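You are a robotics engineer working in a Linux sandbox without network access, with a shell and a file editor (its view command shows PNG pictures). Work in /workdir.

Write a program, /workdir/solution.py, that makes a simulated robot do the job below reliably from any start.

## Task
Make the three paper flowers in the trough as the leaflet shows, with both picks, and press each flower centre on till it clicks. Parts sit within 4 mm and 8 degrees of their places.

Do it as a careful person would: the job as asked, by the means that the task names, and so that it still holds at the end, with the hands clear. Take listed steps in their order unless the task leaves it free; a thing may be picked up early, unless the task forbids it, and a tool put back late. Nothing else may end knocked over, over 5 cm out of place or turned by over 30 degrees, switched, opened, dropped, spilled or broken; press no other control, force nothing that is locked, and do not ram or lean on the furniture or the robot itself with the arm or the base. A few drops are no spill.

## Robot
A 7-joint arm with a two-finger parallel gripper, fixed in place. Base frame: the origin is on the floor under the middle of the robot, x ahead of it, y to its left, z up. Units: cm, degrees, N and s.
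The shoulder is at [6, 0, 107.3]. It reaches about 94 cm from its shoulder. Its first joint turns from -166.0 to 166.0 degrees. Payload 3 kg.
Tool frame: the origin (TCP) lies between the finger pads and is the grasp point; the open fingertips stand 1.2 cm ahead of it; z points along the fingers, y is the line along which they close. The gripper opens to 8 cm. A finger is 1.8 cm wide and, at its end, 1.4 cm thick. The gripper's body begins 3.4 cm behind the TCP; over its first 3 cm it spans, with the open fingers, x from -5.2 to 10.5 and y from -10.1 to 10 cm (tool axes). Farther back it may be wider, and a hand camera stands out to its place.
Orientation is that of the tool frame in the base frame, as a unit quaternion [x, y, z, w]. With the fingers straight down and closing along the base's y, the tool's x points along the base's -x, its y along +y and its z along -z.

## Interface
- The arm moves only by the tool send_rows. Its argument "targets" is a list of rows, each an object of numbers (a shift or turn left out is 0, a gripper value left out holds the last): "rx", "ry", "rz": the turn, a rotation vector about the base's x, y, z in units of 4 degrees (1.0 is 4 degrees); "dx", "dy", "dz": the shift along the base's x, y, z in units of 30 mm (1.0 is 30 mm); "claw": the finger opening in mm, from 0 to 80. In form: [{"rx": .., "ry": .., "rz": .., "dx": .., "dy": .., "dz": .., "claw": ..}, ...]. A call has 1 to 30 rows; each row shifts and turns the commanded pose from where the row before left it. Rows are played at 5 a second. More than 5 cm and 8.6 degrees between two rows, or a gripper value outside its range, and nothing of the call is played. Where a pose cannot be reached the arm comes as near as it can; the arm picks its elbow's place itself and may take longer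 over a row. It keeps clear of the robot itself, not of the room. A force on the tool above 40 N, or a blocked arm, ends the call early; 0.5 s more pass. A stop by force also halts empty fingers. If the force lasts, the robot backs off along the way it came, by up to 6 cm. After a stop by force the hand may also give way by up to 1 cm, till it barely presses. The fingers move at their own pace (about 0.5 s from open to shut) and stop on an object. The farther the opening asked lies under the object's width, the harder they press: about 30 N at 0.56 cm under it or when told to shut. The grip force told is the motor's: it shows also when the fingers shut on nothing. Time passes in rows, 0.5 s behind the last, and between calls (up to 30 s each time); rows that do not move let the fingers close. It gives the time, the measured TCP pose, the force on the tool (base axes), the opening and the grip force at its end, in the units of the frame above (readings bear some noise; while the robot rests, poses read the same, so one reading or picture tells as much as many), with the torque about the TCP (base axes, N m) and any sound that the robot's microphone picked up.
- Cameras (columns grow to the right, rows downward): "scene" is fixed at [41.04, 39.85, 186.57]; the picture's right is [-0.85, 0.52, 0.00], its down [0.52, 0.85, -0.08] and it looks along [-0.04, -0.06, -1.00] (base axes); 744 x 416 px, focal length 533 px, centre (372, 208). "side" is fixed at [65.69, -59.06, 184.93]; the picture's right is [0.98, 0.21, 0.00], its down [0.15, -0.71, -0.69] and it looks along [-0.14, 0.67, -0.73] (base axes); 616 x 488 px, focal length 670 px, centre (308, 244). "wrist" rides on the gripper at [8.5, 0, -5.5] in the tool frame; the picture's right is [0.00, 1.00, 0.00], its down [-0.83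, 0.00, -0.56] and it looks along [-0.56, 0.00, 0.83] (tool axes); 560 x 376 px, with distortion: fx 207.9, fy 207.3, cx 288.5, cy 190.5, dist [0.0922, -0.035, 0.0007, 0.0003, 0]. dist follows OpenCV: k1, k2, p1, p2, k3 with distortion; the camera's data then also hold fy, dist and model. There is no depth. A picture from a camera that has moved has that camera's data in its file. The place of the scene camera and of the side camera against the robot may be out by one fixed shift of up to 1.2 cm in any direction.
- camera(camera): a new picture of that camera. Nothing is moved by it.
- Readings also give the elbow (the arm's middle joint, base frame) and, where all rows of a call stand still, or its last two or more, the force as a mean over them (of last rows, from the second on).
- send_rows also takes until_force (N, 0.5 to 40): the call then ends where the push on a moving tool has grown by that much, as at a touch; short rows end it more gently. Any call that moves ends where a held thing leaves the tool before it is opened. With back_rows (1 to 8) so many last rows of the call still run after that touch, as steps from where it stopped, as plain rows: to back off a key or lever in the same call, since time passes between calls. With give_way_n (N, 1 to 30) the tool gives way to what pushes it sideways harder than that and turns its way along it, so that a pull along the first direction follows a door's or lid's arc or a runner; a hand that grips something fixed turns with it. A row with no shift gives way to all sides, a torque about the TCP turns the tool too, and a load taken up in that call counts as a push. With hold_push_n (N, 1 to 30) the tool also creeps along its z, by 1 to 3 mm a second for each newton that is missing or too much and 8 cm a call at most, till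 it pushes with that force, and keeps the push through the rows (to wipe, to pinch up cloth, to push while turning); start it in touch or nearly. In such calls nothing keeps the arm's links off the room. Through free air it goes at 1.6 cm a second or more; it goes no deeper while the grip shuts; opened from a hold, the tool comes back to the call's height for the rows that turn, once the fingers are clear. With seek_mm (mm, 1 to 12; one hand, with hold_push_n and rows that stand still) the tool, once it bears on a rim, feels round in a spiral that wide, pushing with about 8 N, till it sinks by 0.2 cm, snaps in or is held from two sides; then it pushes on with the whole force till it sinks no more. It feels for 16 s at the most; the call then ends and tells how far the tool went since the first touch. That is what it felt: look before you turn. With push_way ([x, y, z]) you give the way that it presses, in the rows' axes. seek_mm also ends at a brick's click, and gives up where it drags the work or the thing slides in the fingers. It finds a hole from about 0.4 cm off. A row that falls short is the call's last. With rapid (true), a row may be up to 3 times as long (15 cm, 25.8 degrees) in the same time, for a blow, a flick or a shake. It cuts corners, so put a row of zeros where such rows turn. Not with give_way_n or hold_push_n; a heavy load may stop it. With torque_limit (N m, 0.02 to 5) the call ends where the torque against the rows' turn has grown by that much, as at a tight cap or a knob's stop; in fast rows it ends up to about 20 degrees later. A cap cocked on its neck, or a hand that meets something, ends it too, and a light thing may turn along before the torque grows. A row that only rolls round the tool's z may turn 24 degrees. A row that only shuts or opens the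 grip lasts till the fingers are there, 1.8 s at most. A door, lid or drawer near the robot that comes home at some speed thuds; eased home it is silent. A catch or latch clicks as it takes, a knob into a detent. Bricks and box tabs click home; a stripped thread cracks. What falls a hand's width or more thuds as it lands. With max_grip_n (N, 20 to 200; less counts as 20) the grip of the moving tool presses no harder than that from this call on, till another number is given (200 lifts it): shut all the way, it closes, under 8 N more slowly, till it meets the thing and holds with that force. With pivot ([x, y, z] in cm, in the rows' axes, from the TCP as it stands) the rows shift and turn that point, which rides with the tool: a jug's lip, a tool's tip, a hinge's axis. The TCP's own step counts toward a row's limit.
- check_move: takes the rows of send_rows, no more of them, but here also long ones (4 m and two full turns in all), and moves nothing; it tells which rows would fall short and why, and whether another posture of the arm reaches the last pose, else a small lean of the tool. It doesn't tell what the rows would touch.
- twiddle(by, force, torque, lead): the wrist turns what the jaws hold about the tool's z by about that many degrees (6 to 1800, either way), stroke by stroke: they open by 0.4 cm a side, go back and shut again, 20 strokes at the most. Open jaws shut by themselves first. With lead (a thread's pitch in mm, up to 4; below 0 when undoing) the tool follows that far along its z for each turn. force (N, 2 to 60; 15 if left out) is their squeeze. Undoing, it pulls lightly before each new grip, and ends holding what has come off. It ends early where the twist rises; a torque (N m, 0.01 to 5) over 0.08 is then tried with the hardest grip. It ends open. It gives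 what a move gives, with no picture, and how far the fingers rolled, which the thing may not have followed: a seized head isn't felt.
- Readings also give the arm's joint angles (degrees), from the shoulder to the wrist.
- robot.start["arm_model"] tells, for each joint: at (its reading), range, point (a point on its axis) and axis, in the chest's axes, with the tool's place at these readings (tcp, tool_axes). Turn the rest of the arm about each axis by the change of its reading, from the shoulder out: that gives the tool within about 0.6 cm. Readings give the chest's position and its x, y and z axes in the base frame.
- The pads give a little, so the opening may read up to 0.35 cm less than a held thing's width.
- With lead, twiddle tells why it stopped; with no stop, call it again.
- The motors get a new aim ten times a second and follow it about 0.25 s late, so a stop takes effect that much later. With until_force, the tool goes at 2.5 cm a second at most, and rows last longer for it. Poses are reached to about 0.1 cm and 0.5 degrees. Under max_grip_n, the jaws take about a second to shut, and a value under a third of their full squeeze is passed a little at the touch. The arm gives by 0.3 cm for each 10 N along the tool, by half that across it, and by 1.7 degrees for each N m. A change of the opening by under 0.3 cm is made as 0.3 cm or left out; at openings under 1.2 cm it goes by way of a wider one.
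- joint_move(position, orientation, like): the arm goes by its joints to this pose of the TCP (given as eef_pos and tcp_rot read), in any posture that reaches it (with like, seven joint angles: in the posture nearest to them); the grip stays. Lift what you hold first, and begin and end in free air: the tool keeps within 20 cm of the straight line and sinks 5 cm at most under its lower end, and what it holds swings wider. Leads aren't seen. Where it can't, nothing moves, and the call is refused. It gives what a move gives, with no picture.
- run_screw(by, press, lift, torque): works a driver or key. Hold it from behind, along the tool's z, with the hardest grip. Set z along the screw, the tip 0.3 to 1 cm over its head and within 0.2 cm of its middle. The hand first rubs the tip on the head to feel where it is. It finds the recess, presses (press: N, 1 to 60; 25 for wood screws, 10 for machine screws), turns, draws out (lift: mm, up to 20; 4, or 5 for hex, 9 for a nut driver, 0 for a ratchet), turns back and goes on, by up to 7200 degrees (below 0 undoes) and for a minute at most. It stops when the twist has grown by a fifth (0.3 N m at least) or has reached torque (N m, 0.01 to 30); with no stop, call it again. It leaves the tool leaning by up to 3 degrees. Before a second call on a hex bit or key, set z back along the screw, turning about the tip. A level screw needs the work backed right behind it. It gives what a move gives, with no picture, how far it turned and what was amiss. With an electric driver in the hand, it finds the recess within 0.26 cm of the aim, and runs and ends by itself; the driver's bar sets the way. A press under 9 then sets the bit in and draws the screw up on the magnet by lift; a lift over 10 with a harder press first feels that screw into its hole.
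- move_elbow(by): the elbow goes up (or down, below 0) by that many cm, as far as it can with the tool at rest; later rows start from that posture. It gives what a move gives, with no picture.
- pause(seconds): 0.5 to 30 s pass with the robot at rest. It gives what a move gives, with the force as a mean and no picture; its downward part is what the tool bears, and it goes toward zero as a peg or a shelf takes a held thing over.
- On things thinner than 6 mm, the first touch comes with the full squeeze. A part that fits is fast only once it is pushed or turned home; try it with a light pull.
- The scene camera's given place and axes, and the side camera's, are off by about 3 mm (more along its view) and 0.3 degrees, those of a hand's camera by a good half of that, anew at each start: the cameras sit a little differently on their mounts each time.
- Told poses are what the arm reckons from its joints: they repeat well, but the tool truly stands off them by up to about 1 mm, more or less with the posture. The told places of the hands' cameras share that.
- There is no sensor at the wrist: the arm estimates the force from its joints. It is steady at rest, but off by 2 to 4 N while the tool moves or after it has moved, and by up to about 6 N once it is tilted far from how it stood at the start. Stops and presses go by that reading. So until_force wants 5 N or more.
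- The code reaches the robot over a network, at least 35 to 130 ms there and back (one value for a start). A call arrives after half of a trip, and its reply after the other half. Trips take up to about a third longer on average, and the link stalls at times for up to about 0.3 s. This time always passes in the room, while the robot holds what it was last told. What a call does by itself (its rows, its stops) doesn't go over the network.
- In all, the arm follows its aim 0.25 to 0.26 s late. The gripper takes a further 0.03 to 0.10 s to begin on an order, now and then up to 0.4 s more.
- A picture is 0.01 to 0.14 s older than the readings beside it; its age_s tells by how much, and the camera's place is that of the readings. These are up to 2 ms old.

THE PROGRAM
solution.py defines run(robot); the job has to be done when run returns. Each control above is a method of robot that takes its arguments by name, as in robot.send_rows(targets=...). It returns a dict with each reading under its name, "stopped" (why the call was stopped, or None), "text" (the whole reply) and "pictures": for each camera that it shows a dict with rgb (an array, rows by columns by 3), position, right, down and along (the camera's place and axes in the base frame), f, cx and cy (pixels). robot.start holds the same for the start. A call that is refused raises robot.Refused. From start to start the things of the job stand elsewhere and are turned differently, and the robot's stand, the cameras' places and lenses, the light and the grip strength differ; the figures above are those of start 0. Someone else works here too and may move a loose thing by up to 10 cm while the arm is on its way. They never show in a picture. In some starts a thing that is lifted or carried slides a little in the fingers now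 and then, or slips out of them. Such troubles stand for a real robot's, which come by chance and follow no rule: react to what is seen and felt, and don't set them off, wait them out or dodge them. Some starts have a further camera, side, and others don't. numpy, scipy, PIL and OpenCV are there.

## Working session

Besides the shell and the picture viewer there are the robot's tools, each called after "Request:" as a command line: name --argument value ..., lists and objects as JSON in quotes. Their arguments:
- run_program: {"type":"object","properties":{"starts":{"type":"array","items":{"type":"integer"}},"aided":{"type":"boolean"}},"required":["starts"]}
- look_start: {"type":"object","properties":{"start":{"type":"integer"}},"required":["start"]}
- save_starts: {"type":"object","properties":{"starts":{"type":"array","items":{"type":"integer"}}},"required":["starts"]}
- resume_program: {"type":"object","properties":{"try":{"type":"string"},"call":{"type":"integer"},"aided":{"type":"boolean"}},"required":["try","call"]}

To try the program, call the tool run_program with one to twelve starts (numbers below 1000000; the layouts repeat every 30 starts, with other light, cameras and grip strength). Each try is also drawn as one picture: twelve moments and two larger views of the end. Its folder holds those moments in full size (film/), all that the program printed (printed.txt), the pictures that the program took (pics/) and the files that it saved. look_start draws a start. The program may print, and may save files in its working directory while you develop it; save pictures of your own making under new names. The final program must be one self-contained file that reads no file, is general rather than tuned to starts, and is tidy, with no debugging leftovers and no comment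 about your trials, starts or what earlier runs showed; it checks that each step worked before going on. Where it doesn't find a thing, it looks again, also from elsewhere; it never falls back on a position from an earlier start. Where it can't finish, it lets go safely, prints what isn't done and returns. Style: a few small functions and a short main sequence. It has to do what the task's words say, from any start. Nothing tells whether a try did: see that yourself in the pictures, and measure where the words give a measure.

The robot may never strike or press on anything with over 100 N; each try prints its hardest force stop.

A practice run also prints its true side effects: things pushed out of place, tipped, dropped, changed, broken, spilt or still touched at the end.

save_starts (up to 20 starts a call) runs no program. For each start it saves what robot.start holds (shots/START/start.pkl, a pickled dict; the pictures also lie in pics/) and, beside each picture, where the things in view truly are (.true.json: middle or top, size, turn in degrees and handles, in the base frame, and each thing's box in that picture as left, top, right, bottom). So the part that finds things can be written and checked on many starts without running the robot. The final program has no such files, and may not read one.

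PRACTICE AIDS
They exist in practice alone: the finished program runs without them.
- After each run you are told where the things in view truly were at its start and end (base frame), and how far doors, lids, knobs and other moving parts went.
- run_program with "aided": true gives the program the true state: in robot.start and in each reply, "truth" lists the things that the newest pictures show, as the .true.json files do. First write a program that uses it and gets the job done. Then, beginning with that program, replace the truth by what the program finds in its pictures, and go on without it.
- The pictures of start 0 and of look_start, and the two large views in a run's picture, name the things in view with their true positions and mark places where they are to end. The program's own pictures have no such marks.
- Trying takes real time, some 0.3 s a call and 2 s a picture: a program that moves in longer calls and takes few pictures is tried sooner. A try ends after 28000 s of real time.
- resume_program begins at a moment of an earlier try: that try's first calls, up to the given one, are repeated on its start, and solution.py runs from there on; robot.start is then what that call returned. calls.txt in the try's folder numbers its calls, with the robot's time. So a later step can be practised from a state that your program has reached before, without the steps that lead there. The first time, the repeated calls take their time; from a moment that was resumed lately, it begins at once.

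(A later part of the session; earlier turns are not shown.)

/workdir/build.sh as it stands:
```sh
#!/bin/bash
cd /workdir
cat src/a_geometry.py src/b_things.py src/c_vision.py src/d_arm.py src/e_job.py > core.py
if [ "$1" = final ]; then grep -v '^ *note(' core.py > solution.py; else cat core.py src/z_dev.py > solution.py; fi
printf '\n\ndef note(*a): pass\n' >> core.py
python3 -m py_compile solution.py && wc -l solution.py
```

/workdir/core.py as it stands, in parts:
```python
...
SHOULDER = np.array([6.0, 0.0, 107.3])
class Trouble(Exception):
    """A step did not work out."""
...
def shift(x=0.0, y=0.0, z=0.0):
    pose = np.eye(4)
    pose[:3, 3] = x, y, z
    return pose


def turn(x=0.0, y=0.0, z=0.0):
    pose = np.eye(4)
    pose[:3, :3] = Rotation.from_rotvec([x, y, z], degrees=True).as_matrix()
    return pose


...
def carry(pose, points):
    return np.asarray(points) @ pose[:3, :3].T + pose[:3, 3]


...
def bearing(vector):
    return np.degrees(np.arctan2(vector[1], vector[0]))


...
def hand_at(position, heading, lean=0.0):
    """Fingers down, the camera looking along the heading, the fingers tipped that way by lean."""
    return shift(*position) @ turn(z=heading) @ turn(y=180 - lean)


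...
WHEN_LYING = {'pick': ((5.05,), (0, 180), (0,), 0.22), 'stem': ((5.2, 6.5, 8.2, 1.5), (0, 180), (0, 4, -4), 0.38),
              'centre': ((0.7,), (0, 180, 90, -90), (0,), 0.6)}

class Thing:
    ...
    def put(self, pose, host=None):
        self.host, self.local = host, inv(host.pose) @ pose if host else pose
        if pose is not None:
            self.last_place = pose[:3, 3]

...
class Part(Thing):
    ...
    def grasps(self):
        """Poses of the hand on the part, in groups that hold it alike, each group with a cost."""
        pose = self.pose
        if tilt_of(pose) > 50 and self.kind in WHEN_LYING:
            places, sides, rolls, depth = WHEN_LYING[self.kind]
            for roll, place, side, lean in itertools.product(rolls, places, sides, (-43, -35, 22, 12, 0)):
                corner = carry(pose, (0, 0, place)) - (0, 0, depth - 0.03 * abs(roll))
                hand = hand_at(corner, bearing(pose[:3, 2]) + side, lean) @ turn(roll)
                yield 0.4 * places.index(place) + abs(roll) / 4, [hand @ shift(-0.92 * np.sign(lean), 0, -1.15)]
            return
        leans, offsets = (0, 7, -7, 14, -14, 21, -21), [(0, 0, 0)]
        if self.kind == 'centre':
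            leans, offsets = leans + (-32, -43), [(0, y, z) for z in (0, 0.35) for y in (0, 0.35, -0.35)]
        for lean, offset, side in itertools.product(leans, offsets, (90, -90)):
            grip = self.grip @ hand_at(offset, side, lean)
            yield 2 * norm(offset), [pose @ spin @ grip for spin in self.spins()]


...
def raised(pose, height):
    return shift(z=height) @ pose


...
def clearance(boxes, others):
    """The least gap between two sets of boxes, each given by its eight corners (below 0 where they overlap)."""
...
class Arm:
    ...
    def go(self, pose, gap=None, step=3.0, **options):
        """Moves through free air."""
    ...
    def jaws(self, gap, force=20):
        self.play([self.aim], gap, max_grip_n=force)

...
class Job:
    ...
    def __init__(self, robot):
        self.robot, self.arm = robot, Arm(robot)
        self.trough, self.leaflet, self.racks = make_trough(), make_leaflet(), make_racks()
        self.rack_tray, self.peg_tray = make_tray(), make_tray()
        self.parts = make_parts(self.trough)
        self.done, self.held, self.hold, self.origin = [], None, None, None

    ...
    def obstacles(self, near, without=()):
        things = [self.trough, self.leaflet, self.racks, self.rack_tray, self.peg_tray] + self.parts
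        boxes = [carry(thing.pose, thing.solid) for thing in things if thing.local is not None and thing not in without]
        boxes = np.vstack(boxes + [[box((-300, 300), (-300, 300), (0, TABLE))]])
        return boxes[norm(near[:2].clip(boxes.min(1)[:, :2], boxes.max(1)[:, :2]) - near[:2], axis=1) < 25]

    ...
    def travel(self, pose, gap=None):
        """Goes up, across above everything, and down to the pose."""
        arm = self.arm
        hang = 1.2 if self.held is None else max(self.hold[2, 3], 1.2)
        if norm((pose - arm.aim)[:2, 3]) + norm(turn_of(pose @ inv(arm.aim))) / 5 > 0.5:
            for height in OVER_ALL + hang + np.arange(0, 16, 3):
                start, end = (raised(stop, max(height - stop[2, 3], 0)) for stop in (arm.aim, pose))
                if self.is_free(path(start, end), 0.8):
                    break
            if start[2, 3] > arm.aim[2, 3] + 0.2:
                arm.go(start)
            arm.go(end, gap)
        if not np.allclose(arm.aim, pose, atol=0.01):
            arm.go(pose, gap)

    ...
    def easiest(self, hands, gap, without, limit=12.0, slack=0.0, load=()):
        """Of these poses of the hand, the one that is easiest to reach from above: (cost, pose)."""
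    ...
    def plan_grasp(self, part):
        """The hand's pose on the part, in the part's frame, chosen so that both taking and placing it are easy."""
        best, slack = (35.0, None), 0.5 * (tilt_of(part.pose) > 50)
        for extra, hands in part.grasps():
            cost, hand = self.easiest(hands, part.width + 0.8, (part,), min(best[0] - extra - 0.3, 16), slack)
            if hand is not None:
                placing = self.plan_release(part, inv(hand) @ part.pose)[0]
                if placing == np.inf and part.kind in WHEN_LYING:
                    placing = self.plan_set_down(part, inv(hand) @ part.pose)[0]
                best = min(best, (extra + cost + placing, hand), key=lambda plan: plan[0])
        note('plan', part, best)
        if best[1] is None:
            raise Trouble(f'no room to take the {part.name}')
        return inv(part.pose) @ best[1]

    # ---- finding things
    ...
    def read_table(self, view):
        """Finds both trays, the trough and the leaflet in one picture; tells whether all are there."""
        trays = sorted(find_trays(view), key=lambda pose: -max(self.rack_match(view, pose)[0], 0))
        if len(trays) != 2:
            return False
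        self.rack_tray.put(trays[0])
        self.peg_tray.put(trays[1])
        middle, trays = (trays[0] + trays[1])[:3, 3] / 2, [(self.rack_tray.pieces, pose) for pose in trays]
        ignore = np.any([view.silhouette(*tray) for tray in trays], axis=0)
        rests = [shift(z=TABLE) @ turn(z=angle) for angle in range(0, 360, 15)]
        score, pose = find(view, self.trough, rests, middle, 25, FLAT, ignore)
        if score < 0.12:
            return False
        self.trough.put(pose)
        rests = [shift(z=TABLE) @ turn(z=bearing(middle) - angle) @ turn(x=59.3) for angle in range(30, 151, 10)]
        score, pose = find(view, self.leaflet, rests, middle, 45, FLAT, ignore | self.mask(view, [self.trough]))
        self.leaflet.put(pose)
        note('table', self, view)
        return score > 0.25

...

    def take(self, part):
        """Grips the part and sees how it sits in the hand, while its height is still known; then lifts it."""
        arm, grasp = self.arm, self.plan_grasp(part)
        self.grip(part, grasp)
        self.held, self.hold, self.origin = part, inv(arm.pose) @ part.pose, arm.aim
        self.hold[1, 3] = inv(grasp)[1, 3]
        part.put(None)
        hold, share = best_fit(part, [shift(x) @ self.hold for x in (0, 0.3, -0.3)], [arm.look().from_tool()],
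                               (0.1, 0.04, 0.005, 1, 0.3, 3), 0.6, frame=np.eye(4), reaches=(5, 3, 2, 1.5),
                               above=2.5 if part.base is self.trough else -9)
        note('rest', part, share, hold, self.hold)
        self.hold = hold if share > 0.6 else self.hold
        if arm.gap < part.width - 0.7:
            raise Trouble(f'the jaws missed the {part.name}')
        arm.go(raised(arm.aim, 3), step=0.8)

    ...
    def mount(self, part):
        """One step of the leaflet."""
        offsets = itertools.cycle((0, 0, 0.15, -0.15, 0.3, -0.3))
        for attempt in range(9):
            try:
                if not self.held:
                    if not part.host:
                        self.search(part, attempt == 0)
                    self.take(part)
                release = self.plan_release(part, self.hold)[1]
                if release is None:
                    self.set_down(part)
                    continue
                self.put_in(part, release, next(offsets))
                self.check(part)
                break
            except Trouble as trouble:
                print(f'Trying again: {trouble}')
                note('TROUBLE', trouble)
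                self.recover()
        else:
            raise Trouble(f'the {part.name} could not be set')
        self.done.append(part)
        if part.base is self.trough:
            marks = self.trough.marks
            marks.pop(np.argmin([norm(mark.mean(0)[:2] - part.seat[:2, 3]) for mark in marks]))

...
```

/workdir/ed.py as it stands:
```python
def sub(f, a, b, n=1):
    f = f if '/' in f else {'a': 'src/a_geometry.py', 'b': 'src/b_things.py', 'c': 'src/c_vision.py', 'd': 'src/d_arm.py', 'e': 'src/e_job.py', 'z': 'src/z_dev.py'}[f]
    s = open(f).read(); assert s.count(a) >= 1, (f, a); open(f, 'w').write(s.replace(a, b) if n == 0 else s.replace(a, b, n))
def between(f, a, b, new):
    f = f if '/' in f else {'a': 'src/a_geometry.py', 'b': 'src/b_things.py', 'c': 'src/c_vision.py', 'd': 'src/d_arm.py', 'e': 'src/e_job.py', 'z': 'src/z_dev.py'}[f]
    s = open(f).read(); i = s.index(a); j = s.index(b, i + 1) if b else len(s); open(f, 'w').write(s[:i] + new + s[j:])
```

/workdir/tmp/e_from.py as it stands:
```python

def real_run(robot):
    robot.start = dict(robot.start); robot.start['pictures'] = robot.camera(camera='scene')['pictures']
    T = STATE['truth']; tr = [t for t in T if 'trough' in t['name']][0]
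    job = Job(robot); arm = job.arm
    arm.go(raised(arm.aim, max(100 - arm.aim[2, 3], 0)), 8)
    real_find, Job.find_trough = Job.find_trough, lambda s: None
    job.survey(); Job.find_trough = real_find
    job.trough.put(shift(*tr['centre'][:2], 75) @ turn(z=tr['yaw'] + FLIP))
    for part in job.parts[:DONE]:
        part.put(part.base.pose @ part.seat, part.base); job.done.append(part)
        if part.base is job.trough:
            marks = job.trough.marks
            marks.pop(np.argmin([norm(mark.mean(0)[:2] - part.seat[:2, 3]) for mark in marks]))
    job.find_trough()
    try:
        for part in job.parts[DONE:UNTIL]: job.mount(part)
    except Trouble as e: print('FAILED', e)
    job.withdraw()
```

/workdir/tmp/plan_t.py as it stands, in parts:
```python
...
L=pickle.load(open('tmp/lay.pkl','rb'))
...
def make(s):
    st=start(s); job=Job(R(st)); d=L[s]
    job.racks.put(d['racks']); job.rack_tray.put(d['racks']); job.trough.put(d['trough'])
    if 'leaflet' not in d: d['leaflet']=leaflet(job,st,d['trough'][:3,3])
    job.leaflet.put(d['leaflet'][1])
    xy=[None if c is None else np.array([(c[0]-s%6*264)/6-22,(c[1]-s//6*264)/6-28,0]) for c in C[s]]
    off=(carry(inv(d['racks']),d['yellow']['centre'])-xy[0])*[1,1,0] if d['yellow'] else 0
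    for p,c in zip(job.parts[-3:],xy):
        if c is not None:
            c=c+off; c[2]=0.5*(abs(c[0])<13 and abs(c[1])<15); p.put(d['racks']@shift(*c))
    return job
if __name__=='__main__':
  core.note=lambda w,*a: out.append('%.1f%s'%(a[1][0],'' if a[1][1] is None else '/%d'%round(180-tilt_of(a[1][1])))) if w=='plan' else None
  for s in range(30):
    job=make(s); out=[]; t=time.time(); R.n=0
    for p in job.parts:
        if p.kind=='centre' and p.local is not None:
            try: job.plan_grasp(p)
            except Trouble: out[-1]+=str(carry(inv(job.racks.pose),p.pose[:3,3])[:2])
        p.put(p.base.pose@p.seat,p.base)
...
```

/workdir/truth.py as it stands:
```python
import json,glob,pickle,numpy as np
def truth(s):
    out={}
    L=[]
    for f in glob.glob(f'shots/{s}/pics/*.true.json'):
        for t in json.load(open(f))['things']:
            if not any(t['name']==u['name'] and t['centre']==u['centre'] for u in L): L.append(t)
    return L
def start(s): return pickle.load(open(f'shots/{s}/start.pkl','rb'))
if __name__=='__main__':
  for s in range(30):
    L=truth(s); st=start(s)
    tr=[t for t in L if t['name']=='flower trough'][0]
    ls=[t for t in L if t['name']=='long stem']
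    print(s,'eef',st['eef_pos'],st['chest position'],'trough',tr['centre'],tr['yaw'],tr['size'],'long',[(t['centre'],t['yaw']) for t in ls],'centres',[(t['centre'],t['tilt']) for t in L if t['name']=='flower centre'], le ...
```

```bash
cd /workdir && python3 - <<'E'
from ed import *
sub('e',"""        if best[1] is None:
            raise Trouble(f'no room to take the {part.name}')
        return inv(part.pose) @ best[1]
""","""        return None if best[1] is None else inv(part.pose) @ best[1]
""")
sub('e',"""    def take(self, part):""","""    def make_room(self, part):
        \"\"\"Draws the racks' tray a little from its place, by the short rack, so that the hand can get at the part.\"\"\"
        arm, start = self.arm, self.racks.pose
        riders = {thing: thing.pose for thing in [self.racks, self.rack_tray] + self.parts
                  if thing.local is not None and not thing.host and (abs(inv(start) @ thing.pose)[:2, 3] < (13, 15)).all()}
        hands = [start @ hand_at((x, 0, 2.1), heading) for x in (-2, 2.2, 6.5) for heading in (0, 180)]
        hand = self.easiest(hands, 3.6, [self.racks])[1]
        for angle in (180, 135, -135, 90, -90) if hand is not None else ():
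            place = self.tray_place + carry(turn(z=bearing(self.tray_place - SHOULDER) + angle), (3.5, 0, 0))
            move = shift(*(place - start[:3, 3])[:2])
            for thing, pose in riders.items():
                thing.put(move @ pose)
            room = clearance(carry(raised(move @ start, 0.5), self.rack_tray.solid), self.obstacles(place, riders))
            if room > 0.3 and self.easiest([move @ hand], 3.6, riders)[0] < 12 and self.plan_grasp(part) is not None:
                self.travel(raised(hand, 3), 3.6)
                arm.go(hand, step=1, until_force=12)
                arm.jaws(1.6)
                arm.go(move @ hand, step=0.4)
                arm.jaws(3.6)
                return arm.go(raised(arm.aim, 4), step=1)
        for thing, pose in riders.items():
            thing.put(pose)
        raise Trouble(f'no room to take the {part.name}')

    def take(self, part, grasp):""")
sub('e',"arm, grasp = self.arm, self.plan_grasp(part)","arm = self.arm")
sub('e',"""                    self.take(part)
""","""                    grasp = self.plan_grasp(part)
                    if grasp is None:
                        self.make_room(part)
                        continue
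                    self.take(part, grasp)
""")
sub('e',"""        self.peg_tray.put(trays[1])
""","""        self.peg_tray.put(trays[1])
        self.tray_place = trays[0][:3, 3]
""")
sub('e',"self.done, self.held, self.hold, self.origin = [], None, None, None","self.done, self.held, self.hold, self.origin, self.tray_place = [], None, None, None, None")
sub('b',"'centre': ((0.7,), (0, 180, 90, -90), (0,), 0.6)}","'centre': ((0.7,), range(0, 360, 30), (0,), 0.6)}")
sub('b',"""                yield 0.4 * places.index(place) + abs(roll) / 4, [hand""","""                cost = 0.4 * places.index(place) + abs(roll) / 4 + 6 * (side % 90 > 0)
                yield cost, [hand""")
s=open('tmp/plan_t.py').read()
s=s.replace("""            try: job.plan_grasp(p)
            except Trouble: out[-1]+=str(carry(inv(job.racks.pose),p.pose[:3,3])[:2])""","""            if job.plan_grasp(p) is None:
                job.tray_place=L[s]['racks'][:3,3]; job.travel=job.arm.go=job.arm.jaws=lambda *a,**k: None
                try: job.make_room(p); out.append('moved'+str(job.racks.pose[:2,3]-job.tray_place[:2]))
                except Trouble: out.append('FAIL')""").replace("for s in range(30):\n    job=make","for s in map(int,sys.argv[1:]):\n    job=make")
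s=s.replace("    return job\n","""    if s==21: p=job.parts[-3]; p.put(shift(*d['yellow']['centre'])@turn(z=A21)@turn(x=90)@shift(z=-0.8))
    return job
A21=164
""")
open('tmp/plan_t.py','w').write(s)
E
./build.sh; python3 tmp/plan_t.py 0 3 9 19 21
```

```text
1238 solution.py
0 0.88 ['1.5/0', '35.0', '35.0', '5.7/21', 'moved[-2.2 -2.7]', '4.1/14'] 66 41s
3 0.83 ['35.0', '16.2/21', 'moved[-3.4 -0.7]', '2.7/0', '13.2/21'] 40 13s
9 0.86 ['2.5/7', '2.5/0', '35.0', '8.4/21', 'moved[-3.4 -0.6]'] 32 22s
19 0.86 ['18.3/21', '2.4/0', '1.5/0'] 30 14s
21 0.75 ['35.0', '35.0', '35.0', '35.0', '35.0', '35.0', 'FAIL', '2.5/0', '1.9/0'] 0 6s
```

```bash
cd /workdir && ls && ls runs | tail -20 && wc -l src/*.py && cat build.sh exp.sh from.sh lg.sh
```

```text
__pycache__
build.sh
bundle.py
cam.py
core.py
data.py
dev.py
ed.py
exp.sh
from.sh
lg.sh
pics
runs
rv.py
shapes.py
sheet.py
shots
solution.py
src
st.py
start0
t1.py
t2.py
t3.py
t4.py
t5.py
t6.py
tmp
truth.py
tv.py
vis.py
024_start1
024_start2
024_start3
025_start1
025_start2
026_start1
026_start2
027_start3
027_start4
027_start5
027_start6
027_start7
027_start8
028_start5
028_start7
029_start2
030_start6
031_start6
032_start6
033_start6
   64 src/a_geometry.py
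  188 src/b_things.py
  245 src/c_vision.py
  119 src/d_arm.py
  557 src/e_job.py
   65 src/z_dev.py
 1238 total
#!/bin/bash
cd /workdir
cat src/a_geometry.py src/b_things.py src/c_vision.py src/d_arm.py src/e_job.py > core.py
if [ "$1" = final ]; then grep -v '^ *note(' core.py > solution.py; else cat core.py src/z_dev.py > solution.py; fi
printf '\n\ndef note(*a): pass\n' >> core.py
python3 -m py_compile solution.py && wc -l solution.py
#!/bin/bash
# usage: exp.sh file : core + dev logging + experiment's own run()
cd /workdir; ./build.sh >/dev/null; cat $1 >> solution.py; python3 -m py_compile solution.py
#!/bin/bash
# usage: from.sh DONE UNTIL
cd /workdir; ./exp.sh tmp/e_from.py; echo "DONE, UNTIL, FLIP = $1, $2, 0" >> solution.py
#!/bin/bash
# usage: lg.sh rundir [pattern]  : non-motion lines, plus motion lines that carry a message
grep -vE '^    #.*gap [0-9.]+ [0-9.]+$' runs/$1/log.txt | grep -E "${2:-.}" | cut -c1-${3:-170}
```

```bash
cd /workdir && cat src/a_geometry.py src/b_things.py
```

```text
"""Makes the three paper flowers and sets both picks, as the leaflet shows.

Every thing has a small model of convex pieces. Its pose is found by fitting the model's outline to
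the wrist camera's pictures: on the table, in the hand and in its place. Units are cm and degrees.
"""
import copy
import itertools

import cv2
import numpy as np
from numpy.linalg import inv, norm
from scipy.spatial.transform import Rotation

TABLE, TRAY_FLOOR, PEG_TOP, OVER_ALL = 75.0, 75.5, 76.3, 90.5
SHOULDER = np.array([6.0, 0.0, 107.3])


class Trouble(Exception):
    """A step did not work out."""


# ---------------------------------------------------------------- poses (4 x 4 matrices)

def shift(x=0.0, y=0.0, z=0.0):
    pose = np.eye(4)
    pose[:3, 3] = x, y, z
    return pose


def turn(x=0.0, y=0.0, z=0.0):
    pose = np.eye(4)
    pose[:3, :3] = Rotation.from_rotvec([x, y, z], degrees=True).as_matrix()
    return pose


def turn_of(pose):
    return Rotation.from_matrix(pose[:3, :3]).as_rotvec(degrees=True)


def carry(pose, points):
    return np.asarray(points) @ pose[:3, :3].T + pose[:3, 3]


def placed_at(pose, position):
    return shift(*(position - pose[:3, 3])) @ pose


def bearing(vector):
    return np.degrees(np.arctan2(vector[1], vector[0]))


def tilt_of(pose):
    return np.degrees(np.arccos(np.clip(pose[2, 2], -1, 1)))


def level(pose):
    return shift(*pose[:3, 3]) @ turn(z=bearing(pose[:3, 0]))


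def hand_at(position, heading, lean=0.0):
    """Fingers down, the camera looking along the heading, the fingers tipped that way by lean."""
    return shift(*position) @ turn(z=heading) @ turn(y=180 - lean)


# ---------------------------------------------------------------- shapes (lists of convex pieces)

def box(xs, ys, zs):
    return np.array([(x, y, z) for x in xs for y in ys for z in zs], float)


def lathe(*profile):
    a = np.linspace(0, 2 * np.pi, 24, endpoint=False)
    return np.vstack([np.c_[r * np.cos(a), r * np.sin(a), np.full(len(a), z)] for r, z in profile])


def spun(piece, count):
    return [carry(turn(z=360 * k / count), piece) for k in range(count)]


def bounds(pieces):
    return np.array([box(*zip(piece.min(0), piece.max(0))) for piece in pieces])


def pick_shape(*lobes):
    heads = [np.array([(x, y, z) for x, z in lobe for y in (-0.15, 0.15)]) for lobe in lobes]
    return [box((-0.4, 0.4), (-0.15, 0.15), (0, 4))] + [piece for head in heads for piece in spun(head, 2)]


def stem_shape(length):
    return [lathe((0.45, 0), (0.45, 4)), lathe((0.35, 4), (0.35, length - 2.4)),
            lathe((0.24, length - 2.4), (0.24, length - 0.18), (0.12, length))]


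def leaf_shape():
    rib = (0.6, 0.2, 0.33), (1.07, 0.7, 0.46), (1.85, 0.75, 0.68), (2.83, 0, 0.95)
    blade = np.vstack([box((x,), (-y, y), (z - 0.1, z)) for x, y, z in rib])
    return [lathe((0.7, 0), (0.7, 0.9))] + spun(blade, 2)


def ring_shape(petals, radius, height, tip_length, half_width):
    a = np.linspace(-np.pi / 2, np.pi / 2, 11)
    x, y = np.r_[radius - tip_length * (1 - np.cos(a)), 0.5, 0.5], np.r_[half_width * np.sin(a), -0.3, 0.3]
    z = 0.1 + (height - 0.1) * ((np.hypot(x, y) - 0.5) / (radius - 0.5)) ** 1.4
    return [lathe((0.6, 0), (0.6, 0.8))] + spun(np.r_[np.c_[x, y, z], np.c_[x, y, z - 0.06]], petals)


def hand_shape(gap):
    """Both fingers, the hand's body, the camera with its stalk, and the wrist, in the tool frame."""
    y = gap / 2
    tip = box((-0.92, 0.92), (y, y + 1.4), (-0.7, 1.15))
    link = np.r_[box((-0.92, 0.92), (y + 0.8, y + 1.9), (-0.5,)), box((-1.2, 1.2), (y + 0.8, y + 2.9), (-3.4,))]
    return spun(tip, 2) + spun(link, 2) + [
        box((-2.3, 2.3), (-10.2, 10.2), (-3.4, -5)), box((-3.3, 3.3), (-10.2, 10.2), (-5, -12)),
        box((-5.3, 0), (-4.5, 4.5), (-3.6, -12)), box((7.2, 11.6), (-2.3, 2.3), (-4.6, -9.5)),
        box((0, 11), (-2, 2), (-6.2, -12)), box((-6.5, 6.5), (-6.5, 6.5), (-11, -30))]


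# Hue with its tolerance, and the ranges of saturation and brightness, with the table taken as white.
COLOURS = {
    'red': (0, 9, .4, .8, .35, 1.15), 'teal': (186, 12, .3, .75, .3, 1.15), 'green': (100, 9, .28, .65, .3, 1.1),
    'light green': (84, 9, .3, .65, .5, 1.25), 'dark green': (135, 16, .22, .65, .15, .65),
    'light brown': (22, 7, .3, .62, .35, .9), 'pink': (331, 14, .18, .55, .55, 1.35),
    'yellow': (50, 7, .36, .8, .5, 1.35), 'blue': (211, 8, .3, .65, .5, 1.4), 'white': (230, 999, 0, .06, .8, 1.4),
    'orange': (28, 7, .5, .85, .5, 1.3), 'purple': (265, 10, .3, .65, .3, 1.15), 'brown': (15, 8, .24, .55, .15, .68),
    'cream': (50, 14, .07, .24, .55, 1.35), 'clay': (18, 6, .27, .62, .55, 1.2), 'soil': (40, 7, .11, .26, .6, 1.1),
    'dark': (0, 999, 0, 1, 0, .5), 'wood': (36, 6, .26, .55, .45, 1.1), 'slate': (223, 18, .11, .28, .4, .95),
    'print': (0, 999, .24, .8, .4, 1.1)}


# How a lying part may be taken: the places along it, the hand's turns and rolls, the fingertips' depth under its axis.
WHEN_LYING = {'pick': ((5.05,), (0, 180), (0,), 0.22), 'stem': ((5.2, 6.5, 8.2, 1.5), (0, 180), (0, 4, -4), 0.38),
              'centre': ((0.7,), range(0, 360, 30), (0,), 0.6)}


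class Thing:
    """Something on the table. Its pose is kept relative to its host, once it sits in or on one."""

    def __init__(self, name, colours, pieces, turns, solid=None, marks=None):
        self.name, self.colours, self.pieces, self.turns, self.marks = name, colours, pieces, turns, marks
        self.solid = bounds(solid or pieces)
        corners = np.vstack(pieces)
        self.middle, self.size = (corners.min(0) + corners.max(0)) / 2, np.ptp(corners, axis=0)
        self.host = self.local = self.last_place = None

    @property
    def pose(self):
        return self.host.pose @ self.local if self.host else self.local

    def put(self, pose, host=None):
        self.host, self.local = host, inv(host.pose) @ pose if host else pose
        if pose is not None:
            self.last_place = pose[:3, 3]

    def spins(self):
        """The turns about its axis that leave it looking the same (a round thing has turns = 0)."""
        return [turn(z=angle) for angle in np.arange(0, 360, 360 / (self.turns or 24))]


class Part(Thing):
    """A piece of the kit: where it goes (seat, in its base's frame) and how the jaws take it."""

    def __init__(self, kind, colour, pieces, turns, base, seat, depth, grip_height, width, grip_turn=0):
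        super().__init__(f'{colour} {kind}', [colour], pieces, turns)
        self.kind, self.base, self.seat, self.depth = kind, base, seat, depth
        self.grip, self.width = shift(z=grip_height) @ turn(z=grip_turn), width
        if colour == 'cream':
            self.colours += ['white']

    def rests(self):
        """The ways it can rest on the table: a list of standing poses and, if it can topple, one of lying poses."""
        groups = [[turn(z=angle) for angle in range(0, 360 // (self.turns or 360), 12)]]
        if self.kind in WHEN_LYING:
            groups.append([shift(z=self.size[1] / 2) @ turn(z=angle) @ turn(x=90) for angle in range(0, 360, 12)])
        return [[shift(z=TABLE + 0.25) @ rest for rest in group] for group in groups]

    def put_loose(self, pose):
        """Takes a measured pose; if that is nearly upright, the part counts as upright about its grip."""
        if tilt_of(pose) < 8:
            pose = placed_at(level(pose), carry(pose, self.grip[:3, 3]) - level(pose)[:3, :3] @ self.grip[:3, 3])
        self.put(pose, self.host)

    def grasps(self):
        """Poses of the hand on the part, in groups that hold it alike, each group with a cost."""
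        pose = self.pose
        if tilt_of(pose) > 50 and self.kind in WHEN_LYING:
            places, sides, rolls, depth = WHEN_LYING[self.kind]
            for roll, place, side, lean in itertools.product(rolls, places, sides, (-43, -35, 22, 12, 0)):
                corner = carry(pose, (0, 0, place)) - (0, 0, depth - 0.03 * abs(roll))
                hand = hand_at(corner, bearing(pose[:3, 2]) + side, lean) @ turn(roll)
                cost = 0.4 * places.index(place) + abs(roll) / 4 + 6 * (side % 90 > 0)
                yield cost, [hand @ shift(-0.92 * np.sign(lean), 0, -1.15)]
            return
        leans, offsets = (0, 7, -7, 14, -14, 21, -21), [(0, 0, 0)]
        if self.kind == 'centre':
            leans, offsets = leans + (-32, -43), [(0, y, z) for z in (0, 0.35) for y in (0, 0.35, -0.35)]
        for lean, offset, side in itertools.product(leans, offsets, (90, -90)):
            grip = self.grip @ hand_at(offset, side, lean)
            yield 2 * norm(offset), [pose @ spin @ grip for spin in self.spins()]


def make_trough():
    holes = [lathe((0.44, 4.47)) + (x, 0.6, 0) for x in (-7.5, 0, 7.5)]
    slots = [box((x - 0.47, x + 0.47), (-2.16, -1.84), (4.47,)) for x in (-3.75, 3.75)]
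    body = box((-11.62, 11.62), (-3.94, 3.94), (0, 4.83))
    return Thing('trough', ['clay', 'soil'], [body], 1, marks=holes + slots)


def make_tray():
    rims = spun(box((12.8, 13.5), (-15.5, 15.5), (0, 1)), 2) + spun(box((-13.5, 13.5), (14.8, 15.5), (0, 1)), 2)
    return Thing('tray', ['slate'], [box((-13.4, 13.4), (-15.4, 15.4), (0, 1))], 2, solid=rims)


def make_racks():
    """The two racks, in their tray's frame, and the places where a stem or a pick can stand in them."""
    racks = Thing('racks', ['wood'], [box((-7.5, 11.5), (-10.5, -7.5), (0.5, 2.5)),
                                      box((-4.25, 8.75), (-1.3, 1.3), (0.5, 1.9))], 1)
    racks.places = {'stem': [shift(x, -9, 0.5) for x in (-4.5, 2, 8.5)], 'pick': [shift(x, 0, 0.5) for x in (-1.5, 6)]}
    return racks


def make_leaflet():
    """It is found by its large coloured panel. Its y axis runs up the sheet."""
    panel, sheet = box((0.8, 19), (2.2, 8.4), (0,)), box((-21, 21), (0, 31), (-4, 0))
    return Thing('leaflet', ['print'], [panel], 1, solid=[sheet])


def make_parts(trough):
    """The leaflet's steps, in its order."""
    heart = pick_shape([(0, 3.4), (.45, 3.74), (.99, 4.27), (1.28, 4.94), (1.09, 5.53), (.52, 5.72), (0, 5.22)])
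    butterfly = pick_shape([(0, 4), (.91, 4.49), (1.4, 5.17), (1.13, 5.72), (.57, 5.56), (0, 4.9)],
                           [(0, 3.7), (.86, 3.43), (1.19, 3.75), (.91, 4.49), (0, 4.5)])
    parts = [Part('pick', 'red', heart, 2, trough, shift(-3.75, -2, 2.1), 2.5, 5.5, 2.6),
             Part('pick', 'teal', butterfly, 2, trough, shift(3.75, -2, 2.1), 2.5, 5.5, 2.8)]
    stems = [Part('stem', colour, stem_shape(length), 0, trough, shift(x, 0.6, 2.1), 2.5, length - 2.4, 0.7)
             for colour, x, length in (('light green', -7.5, 8.8), ('dark green', 0, 11.8), ('light brown', 7.5, 10.3))]
    parts += sorted(stems, key=lambda stem: -stem.size[2])
    parts += [Part('leaves', 'green', leaf_shape(), 2, stem, shift(z=4) @ turn(z=20), stem.size[2] - 4, 1.3, 1.4, 90)
              for stem in stems]
    large = ('pink', 6, .85, 1.18), ('yellow', 10, .81, .69), ('blue', 5, .82, 1.31)
    small = ('white', 6, .54, .79), ('orange', 8, .57, .62), ('purple', 5, .57, .89)
    for rings, radius, height, depth, grip_height, squeeze in (large, 2.8, 1.16, 2.4, 1.3, 0.12), (small, 2, 1.05, 1.6, 1.7, 0.2):
        for stem, (colour, petals, *outline) in zip(stems, rings):
            width = radius * (2 if petals % 2 == 0 else 1.935)
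            ring = Part('ring', colour, ring_shape(petals, radius, height, *outline), petals, stem,
                        shift(z=stem.size[2] - depth), depth, grip_height, width)
            ring.grip, ring.squeeze = shift(x=radius - width / 2) @ ring.grip, squeeze
            parts.append(ring)
    dome = [lathe((0.8, 0), (0.8, 1.25), (0.72, 1.41), (0.4, 1.53), (0, 1.6))]
    return parts + [Part('centre', colour, dome, 0, stem, shift(z=stem.size[2] - 0.8), 0.8, 1.5, 1.6)
                    for stem, colour in zip(stems, ('yellow', 'brown', 'cream'))]
```

```bash
cd /workdir && cat src/c_vision.py
```

```text
# ---------------------------------------------------------------- seeing

MOUNT = shift(8.5, 0, -5.47) @ turn(y=-34) @ turn(z=90)
FLAT = (1, 1, 0.05, 0.1, 0.1, 15)


def sample(image, uv):
    uv = np.float32(uv)
    return cv2.remap(np.float32(image), uv[..., 0], uv[..., 1], cv2.INTER_LINEAR, borderMode=cv2.BORDER_REPLICATE)


def grown(mask, pixels):
    return cv2.dilate(np.uint8(mask), cv2.getStructuringElement(cv2.MORPH_ELLIPSE, (2 * pixels + 1,) * 2)) > 0


def filled(polygons, size):
    mask = np.zeros(size, np.uint8)
    for uv in polygons:
        cv2.fillConvexPoly(mask, np.int32(cv2.convexHull(np.float32(uv)) * 16), 1, shift=4)
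    return mask > 0


class View:
    """A wrist picture, straightened and colour-balanced, with the poses of the camera and the tool."""

    def __init__(self, picture, gap, mount_error):
        told = shift(*picture['position'])
        told[:3, :3] = np.transpose([picture['right'], picture['down'], picture['along']])
        self.tool = told @ inv(MOUNT)
        self.camera = self.tool @ shift(*mount_error) @ MOUNT
        self.lens = np.array([[picture['f'], 0, picture['cx']], [0, picture['fy'], picture['cy']], [0, 0, 1]])
        self.size = picture['rgb'].shape[:2]
        maps = cv2.initUndistortRectifyMap(self.lens, np.array(picture['dist']), None, self.lens, self.size[::-1], 5)
        rgb = cv2.remap(np.float32(picture['rgb']), *maps, cv2.INTER_CUBIC).clip(1)
        self.hidden = grown(rgb.max(2) <= 1, 3) | grown(self.silhouette(hand_shape(gap)[:5], self.tool), 2)
        grey = rgb[(rgb.min(2) > 0.78 * rgb.max(2)) & (rgb.max(2) < 252) & ~self.hidden]
        self.rgb = rgb / np.median(grey[grey[:, 1] >= np.percentile(grey[:, 1], 65)], axis=0)
        self.hsv = cv2.cvtColor(cv2.GaussianBlur(self.rgb, (0, 0), 0.7), cv2.COLOR_RGB2HSV)
        self.likenesses = {}

    def from_tool(self):
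        """The same picture, for measuring in the tool frame."""
        view = copy.copy(self)
        view.camera = inv(self.tool) @ self.camera
        return view

    def hiding(self, mask):
        view = copy.copy(self)
        view.hidden = self.hidden | grown(mask, 2)
        return view

    def project(self, points):
        p = carry(inv(self.camera), points)
        return (p[..., :2] / np.maximum(p[..., 2:], 1)) @ self.lens[:2, :2] + self.lens[:2, 2]

    def at_height(self, uv, z):
        ray = self.camera[:3, :3] @ inv(self.lens) @ [*uv, 1]
        return self.camera[:3, 3] + ray * (z - self.camera[2, 3]) / min(ray[2], -0.05)

    def scale(self, point):
        """Pixels for each cm at that point."""
        return self.lens[0, 0] / max(carry(inv(self.camera), point)[2], 4)

    def silhouette(self, pieces, pose):
        return filled([self.project(carry(pose, piece)) for piece in pieces], self.size)

    def likeness(self, colours):
        """How well each pixel matches one of these colours, from 0 to 1."""
        for colour in set(colours) - set(self.likenesses):
            hue, tolerance, s0, s1, v0, v1 = COLOURS[colour]
            h, s, v = cv2.split(self.hsv)
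            off = [((h - hue + 180) % 360 - 180) / tolerance, (s - s.clip(s0, s1)) / (0.012 + 0.16 * s0),
                   (v - v.clip(v0, v1)) / 0.1]
            self.likenesses[colour] = np.exp(-np.square(off).sum(0) / 2)
        return np.max([self.likenesses[colour] for colour in colours], axis=0)


def outline(view, pieces, pose, above):
    """Points along the visible outline, in the base frame, with their outward normals in the picture."""
    points, normals = [], []
    for piece in pieces:
        corners = carry(pose, piece)
        uv = view.project(corners)
        a = cv2.convexHull(np.float32(uv), returnPoints=False)[:, 0]
        b = np.roll(a, -1)
        length = norm(uv[b] - uv[a], axis=1) + 1e-9
        steps = np.interp(np.arange(0, length.sum(), 2), np.r_[0, length.cumsum()], np.arange(len(a) + 1))
        k = steps.astype(int) % len(a)
        points.append(corners[a[k]] + (steps % 1)[:, None] * (corners[b[k]] - corners[a[k]]))
        normals.append((uv[b] - uv[a])[k, ::-1] * [1, -1] / length[k, None])
    points, normals = np.vstack(points), np.vstack(normals)
    uv = view.project(points)[None]
    covered = sample(view.silhouette(pieces, pose), uv + 2 * normals)[0] + 9 * sample(view.hidden, uv)[0]
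    free = (covered < 0.5) & (carry(inv(pose), points)[:, 2] > above)
    return points[free], normals[free]


def find_edges(view, colours, uv, normals, reach):
    """How far along each normal the thing's colour ends, in pixels, and how clear that edge is."""
    t = np.arange(-reach - 2.5, reach + 2.6, 0.5)
    at = uv[:, None] + normals[:, None] * t[:, None]
    aside = 0.8 * normals[:, None, ::-1] * [1, -1]
    rgb = sum(sample(view.rgb, at + k * aside) for k in (-1, 0, 1)) / 3
    step = norm(rgb[:, 4:] - rgb[:, :-4], axis=2)[:, 2:-2]
    like = sample(view.likeness(colours), at)
    worth = (step * like[:, :-8] * (1 - 0.7 * like[:, 8:]))[:, 1:-1] * (1 - 0.5 * (t[5:-5] / reach) ** 2)
    worth *= (step[:, 1:-1] >= step[:, :-2]) & (step[:, 1:-1] >= step[:, 2:])
    i, k = np.arange(len(uv)), worth.argmax(1)
    a, b, c = step[i, k], step[i, k + 1], step[i, k + 2]
    return t[5:-5][k] + np.clip((c - a) / (8 * b - 4 * a - 4 * c + 1e-9), -0.5, 0.5), np.minimum(worth[i, k] / 0.05, 1)


def fit(thing, pose, views, spread, frame=None, above=-9, reaches=(8, 5, 3, 2, 1.5)):
    """Moves the pose till its outline lies on the edges seen; gives it and the share of the outline that does.

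    spread is how far the pose may be off along and about the axes of frame. What lies lower on the thing
    than above is not used. A seventh unknown takes up how much blur widens the outline.
    """
    frame = shift(*pose[:3, 3]) if frame is None else frame
    stiffness = np.diag(1 / np.r_[spread[:3], np.radians(spread[3:]), 0.25] ** 2)
    layers = [(thing.pieces, thing.colours)] + ([(thing.marks, ['dark'])] if thing.marks else [])
    change, moved = np.zeros(7), pose
    for reach in reaches:
        slopes, misses, clear = [np.zeros((0, 7))], [[]], [[]]
        for view, (pieces, colours) in itertools.product(views, layers):
            points, normals = outline(view, pieces, moved, above)
            if len(points):
                miss, clearness = find_edges(view, colours, view.project(points), normals, reach)
                p = carry(inv(view.camera), points)
                pull = np.c_[normals, -(normals * p[:, :2]).sum(1) / p[:, 2]] * view.lens[0, 0] / p[:, 2:]
                pull = pull @ view.camera[:3, :3].T @ frame[:3, :3]
                slopes.append(np.c_[pull, np.cross(carry(inv(frame), points) - change[:3], pull), np.ones(len(p))])
                misses.append(miss - change[6])
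                clear.append(clearness)
        slopes, misses, clear = map(np.concatenate, (slopes, misses, clear))
        step = np.zeros(7)
        for softness in reach, reach / 2, reach / 3:
            weighted = slopes.T * clear / (1 + ((misses - slopes @ step) / softness) ** 2) ** 2
            step = np.linalg.solve(weighted @ slopes + stiffness, weighted @ misses - stiffness @ change)
        change += step
        moved = frame @ shift(*change[:3]) @ turn(*np.degrees(change[3:6])) @ inv(frame) @ pose
    return moved, np.sum(clear * (abs(misses - slopes @ step) < 1)) / max(len(clear), 10)


def best_fit(thing, poses, views, spread, enough=0.8, **options):
    """The fit from the first of these poses if that is good enough, else the best fit from any of them."""
    results = [fit(thing, poses[0], views, spread, **options)]
    if results[0][1] < enough:
        results += [fit(thing, pose, views, spread, **options) for pose in poses[1:]]
    return max(results, key=lambda result: result[1])


def seen_share(view, thing, pose, above=-9):
    return fit(thing, pose, [view], (0.05,) * 6, above=above, reaches=(2, 1.5))[1]


def slide(view, thing, pose, radius, ignore=False):
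    """Shifts the pose sideways to where its silhouette best covers the thing's colour; gives a score too."""
    middle = carry(pose, thing.middle)
    polygons = [view.project(carry(pose, piece)) for piece in thing.pieces]
    band, reach = int(np.clip(0.6 * view.scale(middle), 3, 8)), int(radius * view.scale(middle)) + 1
    corner = np.floor(np.vstack(polygons).min(0)) - band - 1
    size = np.int32(np.vstack(polygons).max(0) - corner) + band + 2
    if size.max() > 900:
        return 0.0, pose
    inside = filled([uv - corner for uv in polygons], size[::-1])
    around = grown(inside, band) & ~grown(inside, 1)
    like = np.float32(np.where(view.hidden | ignore, 0.2, view.likeness(thing.colours)))
    window = cv2.warpAffine(like, np.c_[np.eye(2), reach - corner], size + 2 * reach, borderValue=0.2)
    scores = cv2.matchTemplate(window, np.float32(inside / max(inside.sum(), 1) - around / around.sum()), cv2.TM_CCORR)
    _, score, _, best = cv2.minMaxLoc(scores)
    return score, shift(*(view.at_height(view.project(middle) + best - reach, middle[2]) - middle)) @ pose


def merit(view, thing, pose, share, ignore=False):
    """How well the thing matches at this pose, by its edges, its colour and its dark marks: 0 to 1."""
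    score = share * slide(view, thing, pose, 0, ignore)[0]
    if thing.marks:
        spots = view.project(carry(pose, [mark.mean(0) for mark in thing.marks]))
        score *= np.clip(1.4 - 1.2 * sample(view.hsv[..., 2], spots[None]).mean(), 0.1, 1)
    return score


def find(view, thing, rests, near, radius, spread, ignore=False):
    """The best match within radius of near, for the thing resting in one of these ways: (merit, pose)."""
    height = np.mean([carry(rest, thing.middle)[2] for rest in rests])
    blur = max(np.sort(thing.size)[1] * view.scale([*near[:2], height]) / 3, 1.5)
    like = np.float32(view.likeness(thing.colours) * ~(view.hidden | ignore))
    blobs = cv2.GaussianBlur(like, (0, 0), blur) - 0.7 * cv2.GaussianBlur(like, (0, 0), 2.5 * blur)
    peaks = np.argwhere((blobs == cv2.dilate(blobs, np.ones((int(3 * blur),) * 2))) & (blobs > 0.03))
    spots = [view.at_height((u, v), height) for v, u in sorted(peaks, key=lambda peak: -blobs[tuple(peak)])]
    matches = []
    for spot in [spot for spot in spots if norm(spot[:2] - near[:2]) < radius][:8]:
        for reach in thing.size.max() / 2, thing.size.max() / 5:
            poses = [shift(*(spot - carry(rest, thing.middle))[:2]) @ rest for rest in rests]
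            tries = sorted((slide(view, thing, pose, reach, ignore) for pose in poses), key=lambda t: -t[0])
            spot = carry(tries[0][1], thing.middle)
        matches += tries[:2]
    results = [(0.0, None)]
    for _, pose in sorted(matches, key=lambda match: -match[0])[:6]:
        pose, share = fit(thing, pose, [view], spread)
        results.append((merit(view, thing, pose, share, ignore), pose))
    return max(results, key=lambda result: result[0])


def locate(part, views, near, radius):
    """The best match for a part that may stand or lie at any height, from two pictures: (merit, pose)."""
    tilt, results = 1 if part.kind == 'centre' else 10, [(0.0, None)]
    for view, rests, colours in itertools.product(views, part.rests(), {(part.colours[0],), tuple(part.colours)}):
        thing = Thing(part.name, colours, part.pieces, part.turns)
        pose = find(view, thing, rests, near, radius, FLAT)[1]
        if pose is not None:
            middle = carry(pose, part.middle)
            poses = [shift(*(view.at_height(view.project(middle), middle[2] + z) - middle)) @ pose
                     for z in np.arange(0, 5, 0.8)]
            pose, share = best_fit(part, poses, views, (1, 1, 1, tilt, tilt, 15), frame=shift(*middle))
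            if carry(pose, np.vstack(part.pieces))[:, 2].min() > TABLE - 0.6:
                results.append((np.mean([merit(other, thing, pose, share) for other in views]), pose))
    return max(results, key=lambda result: result[0])


def find_trays(view):
    """The poses of the trays, each begun from the rectangle round a large slate-coloured patch."""
    mask = cv2.morphologyEx(np.uint8((view.likeness(['slate']) > 0.4) & ~view.hidden), cv2.MORPH_OPEN, np.ones((3, 3)))
    borders = cv2.findContours(mask, cv2.RETR_EXTERNAL, cv2.CHAIN_APPROX_SIMPLE)[0]
    boxes = [cv2.minAreaRect(np.float32([view.at_height(uv, TABLE + 0.9)[:2] for uv in border[:, 0]]))
             for border in borders if cv2.contourArea(border) > 900]
    tray, poses = make_tray(), []
    for middle, _, angle in [rectangle for rectangle in boxes if 18 < min(rectangle[1]) and max(rectangle[1]) < 36]:
        starts = [shift(*middle, TABLE) @ turn(z=angle + spin) @ shift(x, y)
                  for x, y in ((0, 0), (0, 2), (0, -2), (2, 0), (-2, 0)) for spin in (0, 90)]
        pose, share = best_fit(tray, starts, [view], FLAT)
        note('tray', share, pose)
        poses += [level(pose)] * int(share > 0.55)
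    return poses


def mount_error(view, gap):
    """How far the camera sits off its told place, from where it sees the dark fingertips."""
    tips = Thing('fingertips', ['dark'], spun(box((-0.96, 0.96), (gap / 2, gap / 2 + 0.88), (-0.46, 0.9)), 2), 2)
    view.hidden = view.silhouette([box((-0.9, 0.9), (-gap / 2 - 0.1, gap / 2 + 0.1), (-0.4, 0.85))], view.tool)
    pose, share = fit(tips, view.tool, [view], (0.3,) * 3 + (0.01,) * 3, view.tool, reaches=(10, 7, 5, 3, 2, 1.5))
    return -(inv(view.tool) @ pose)[:3, 3], share
```

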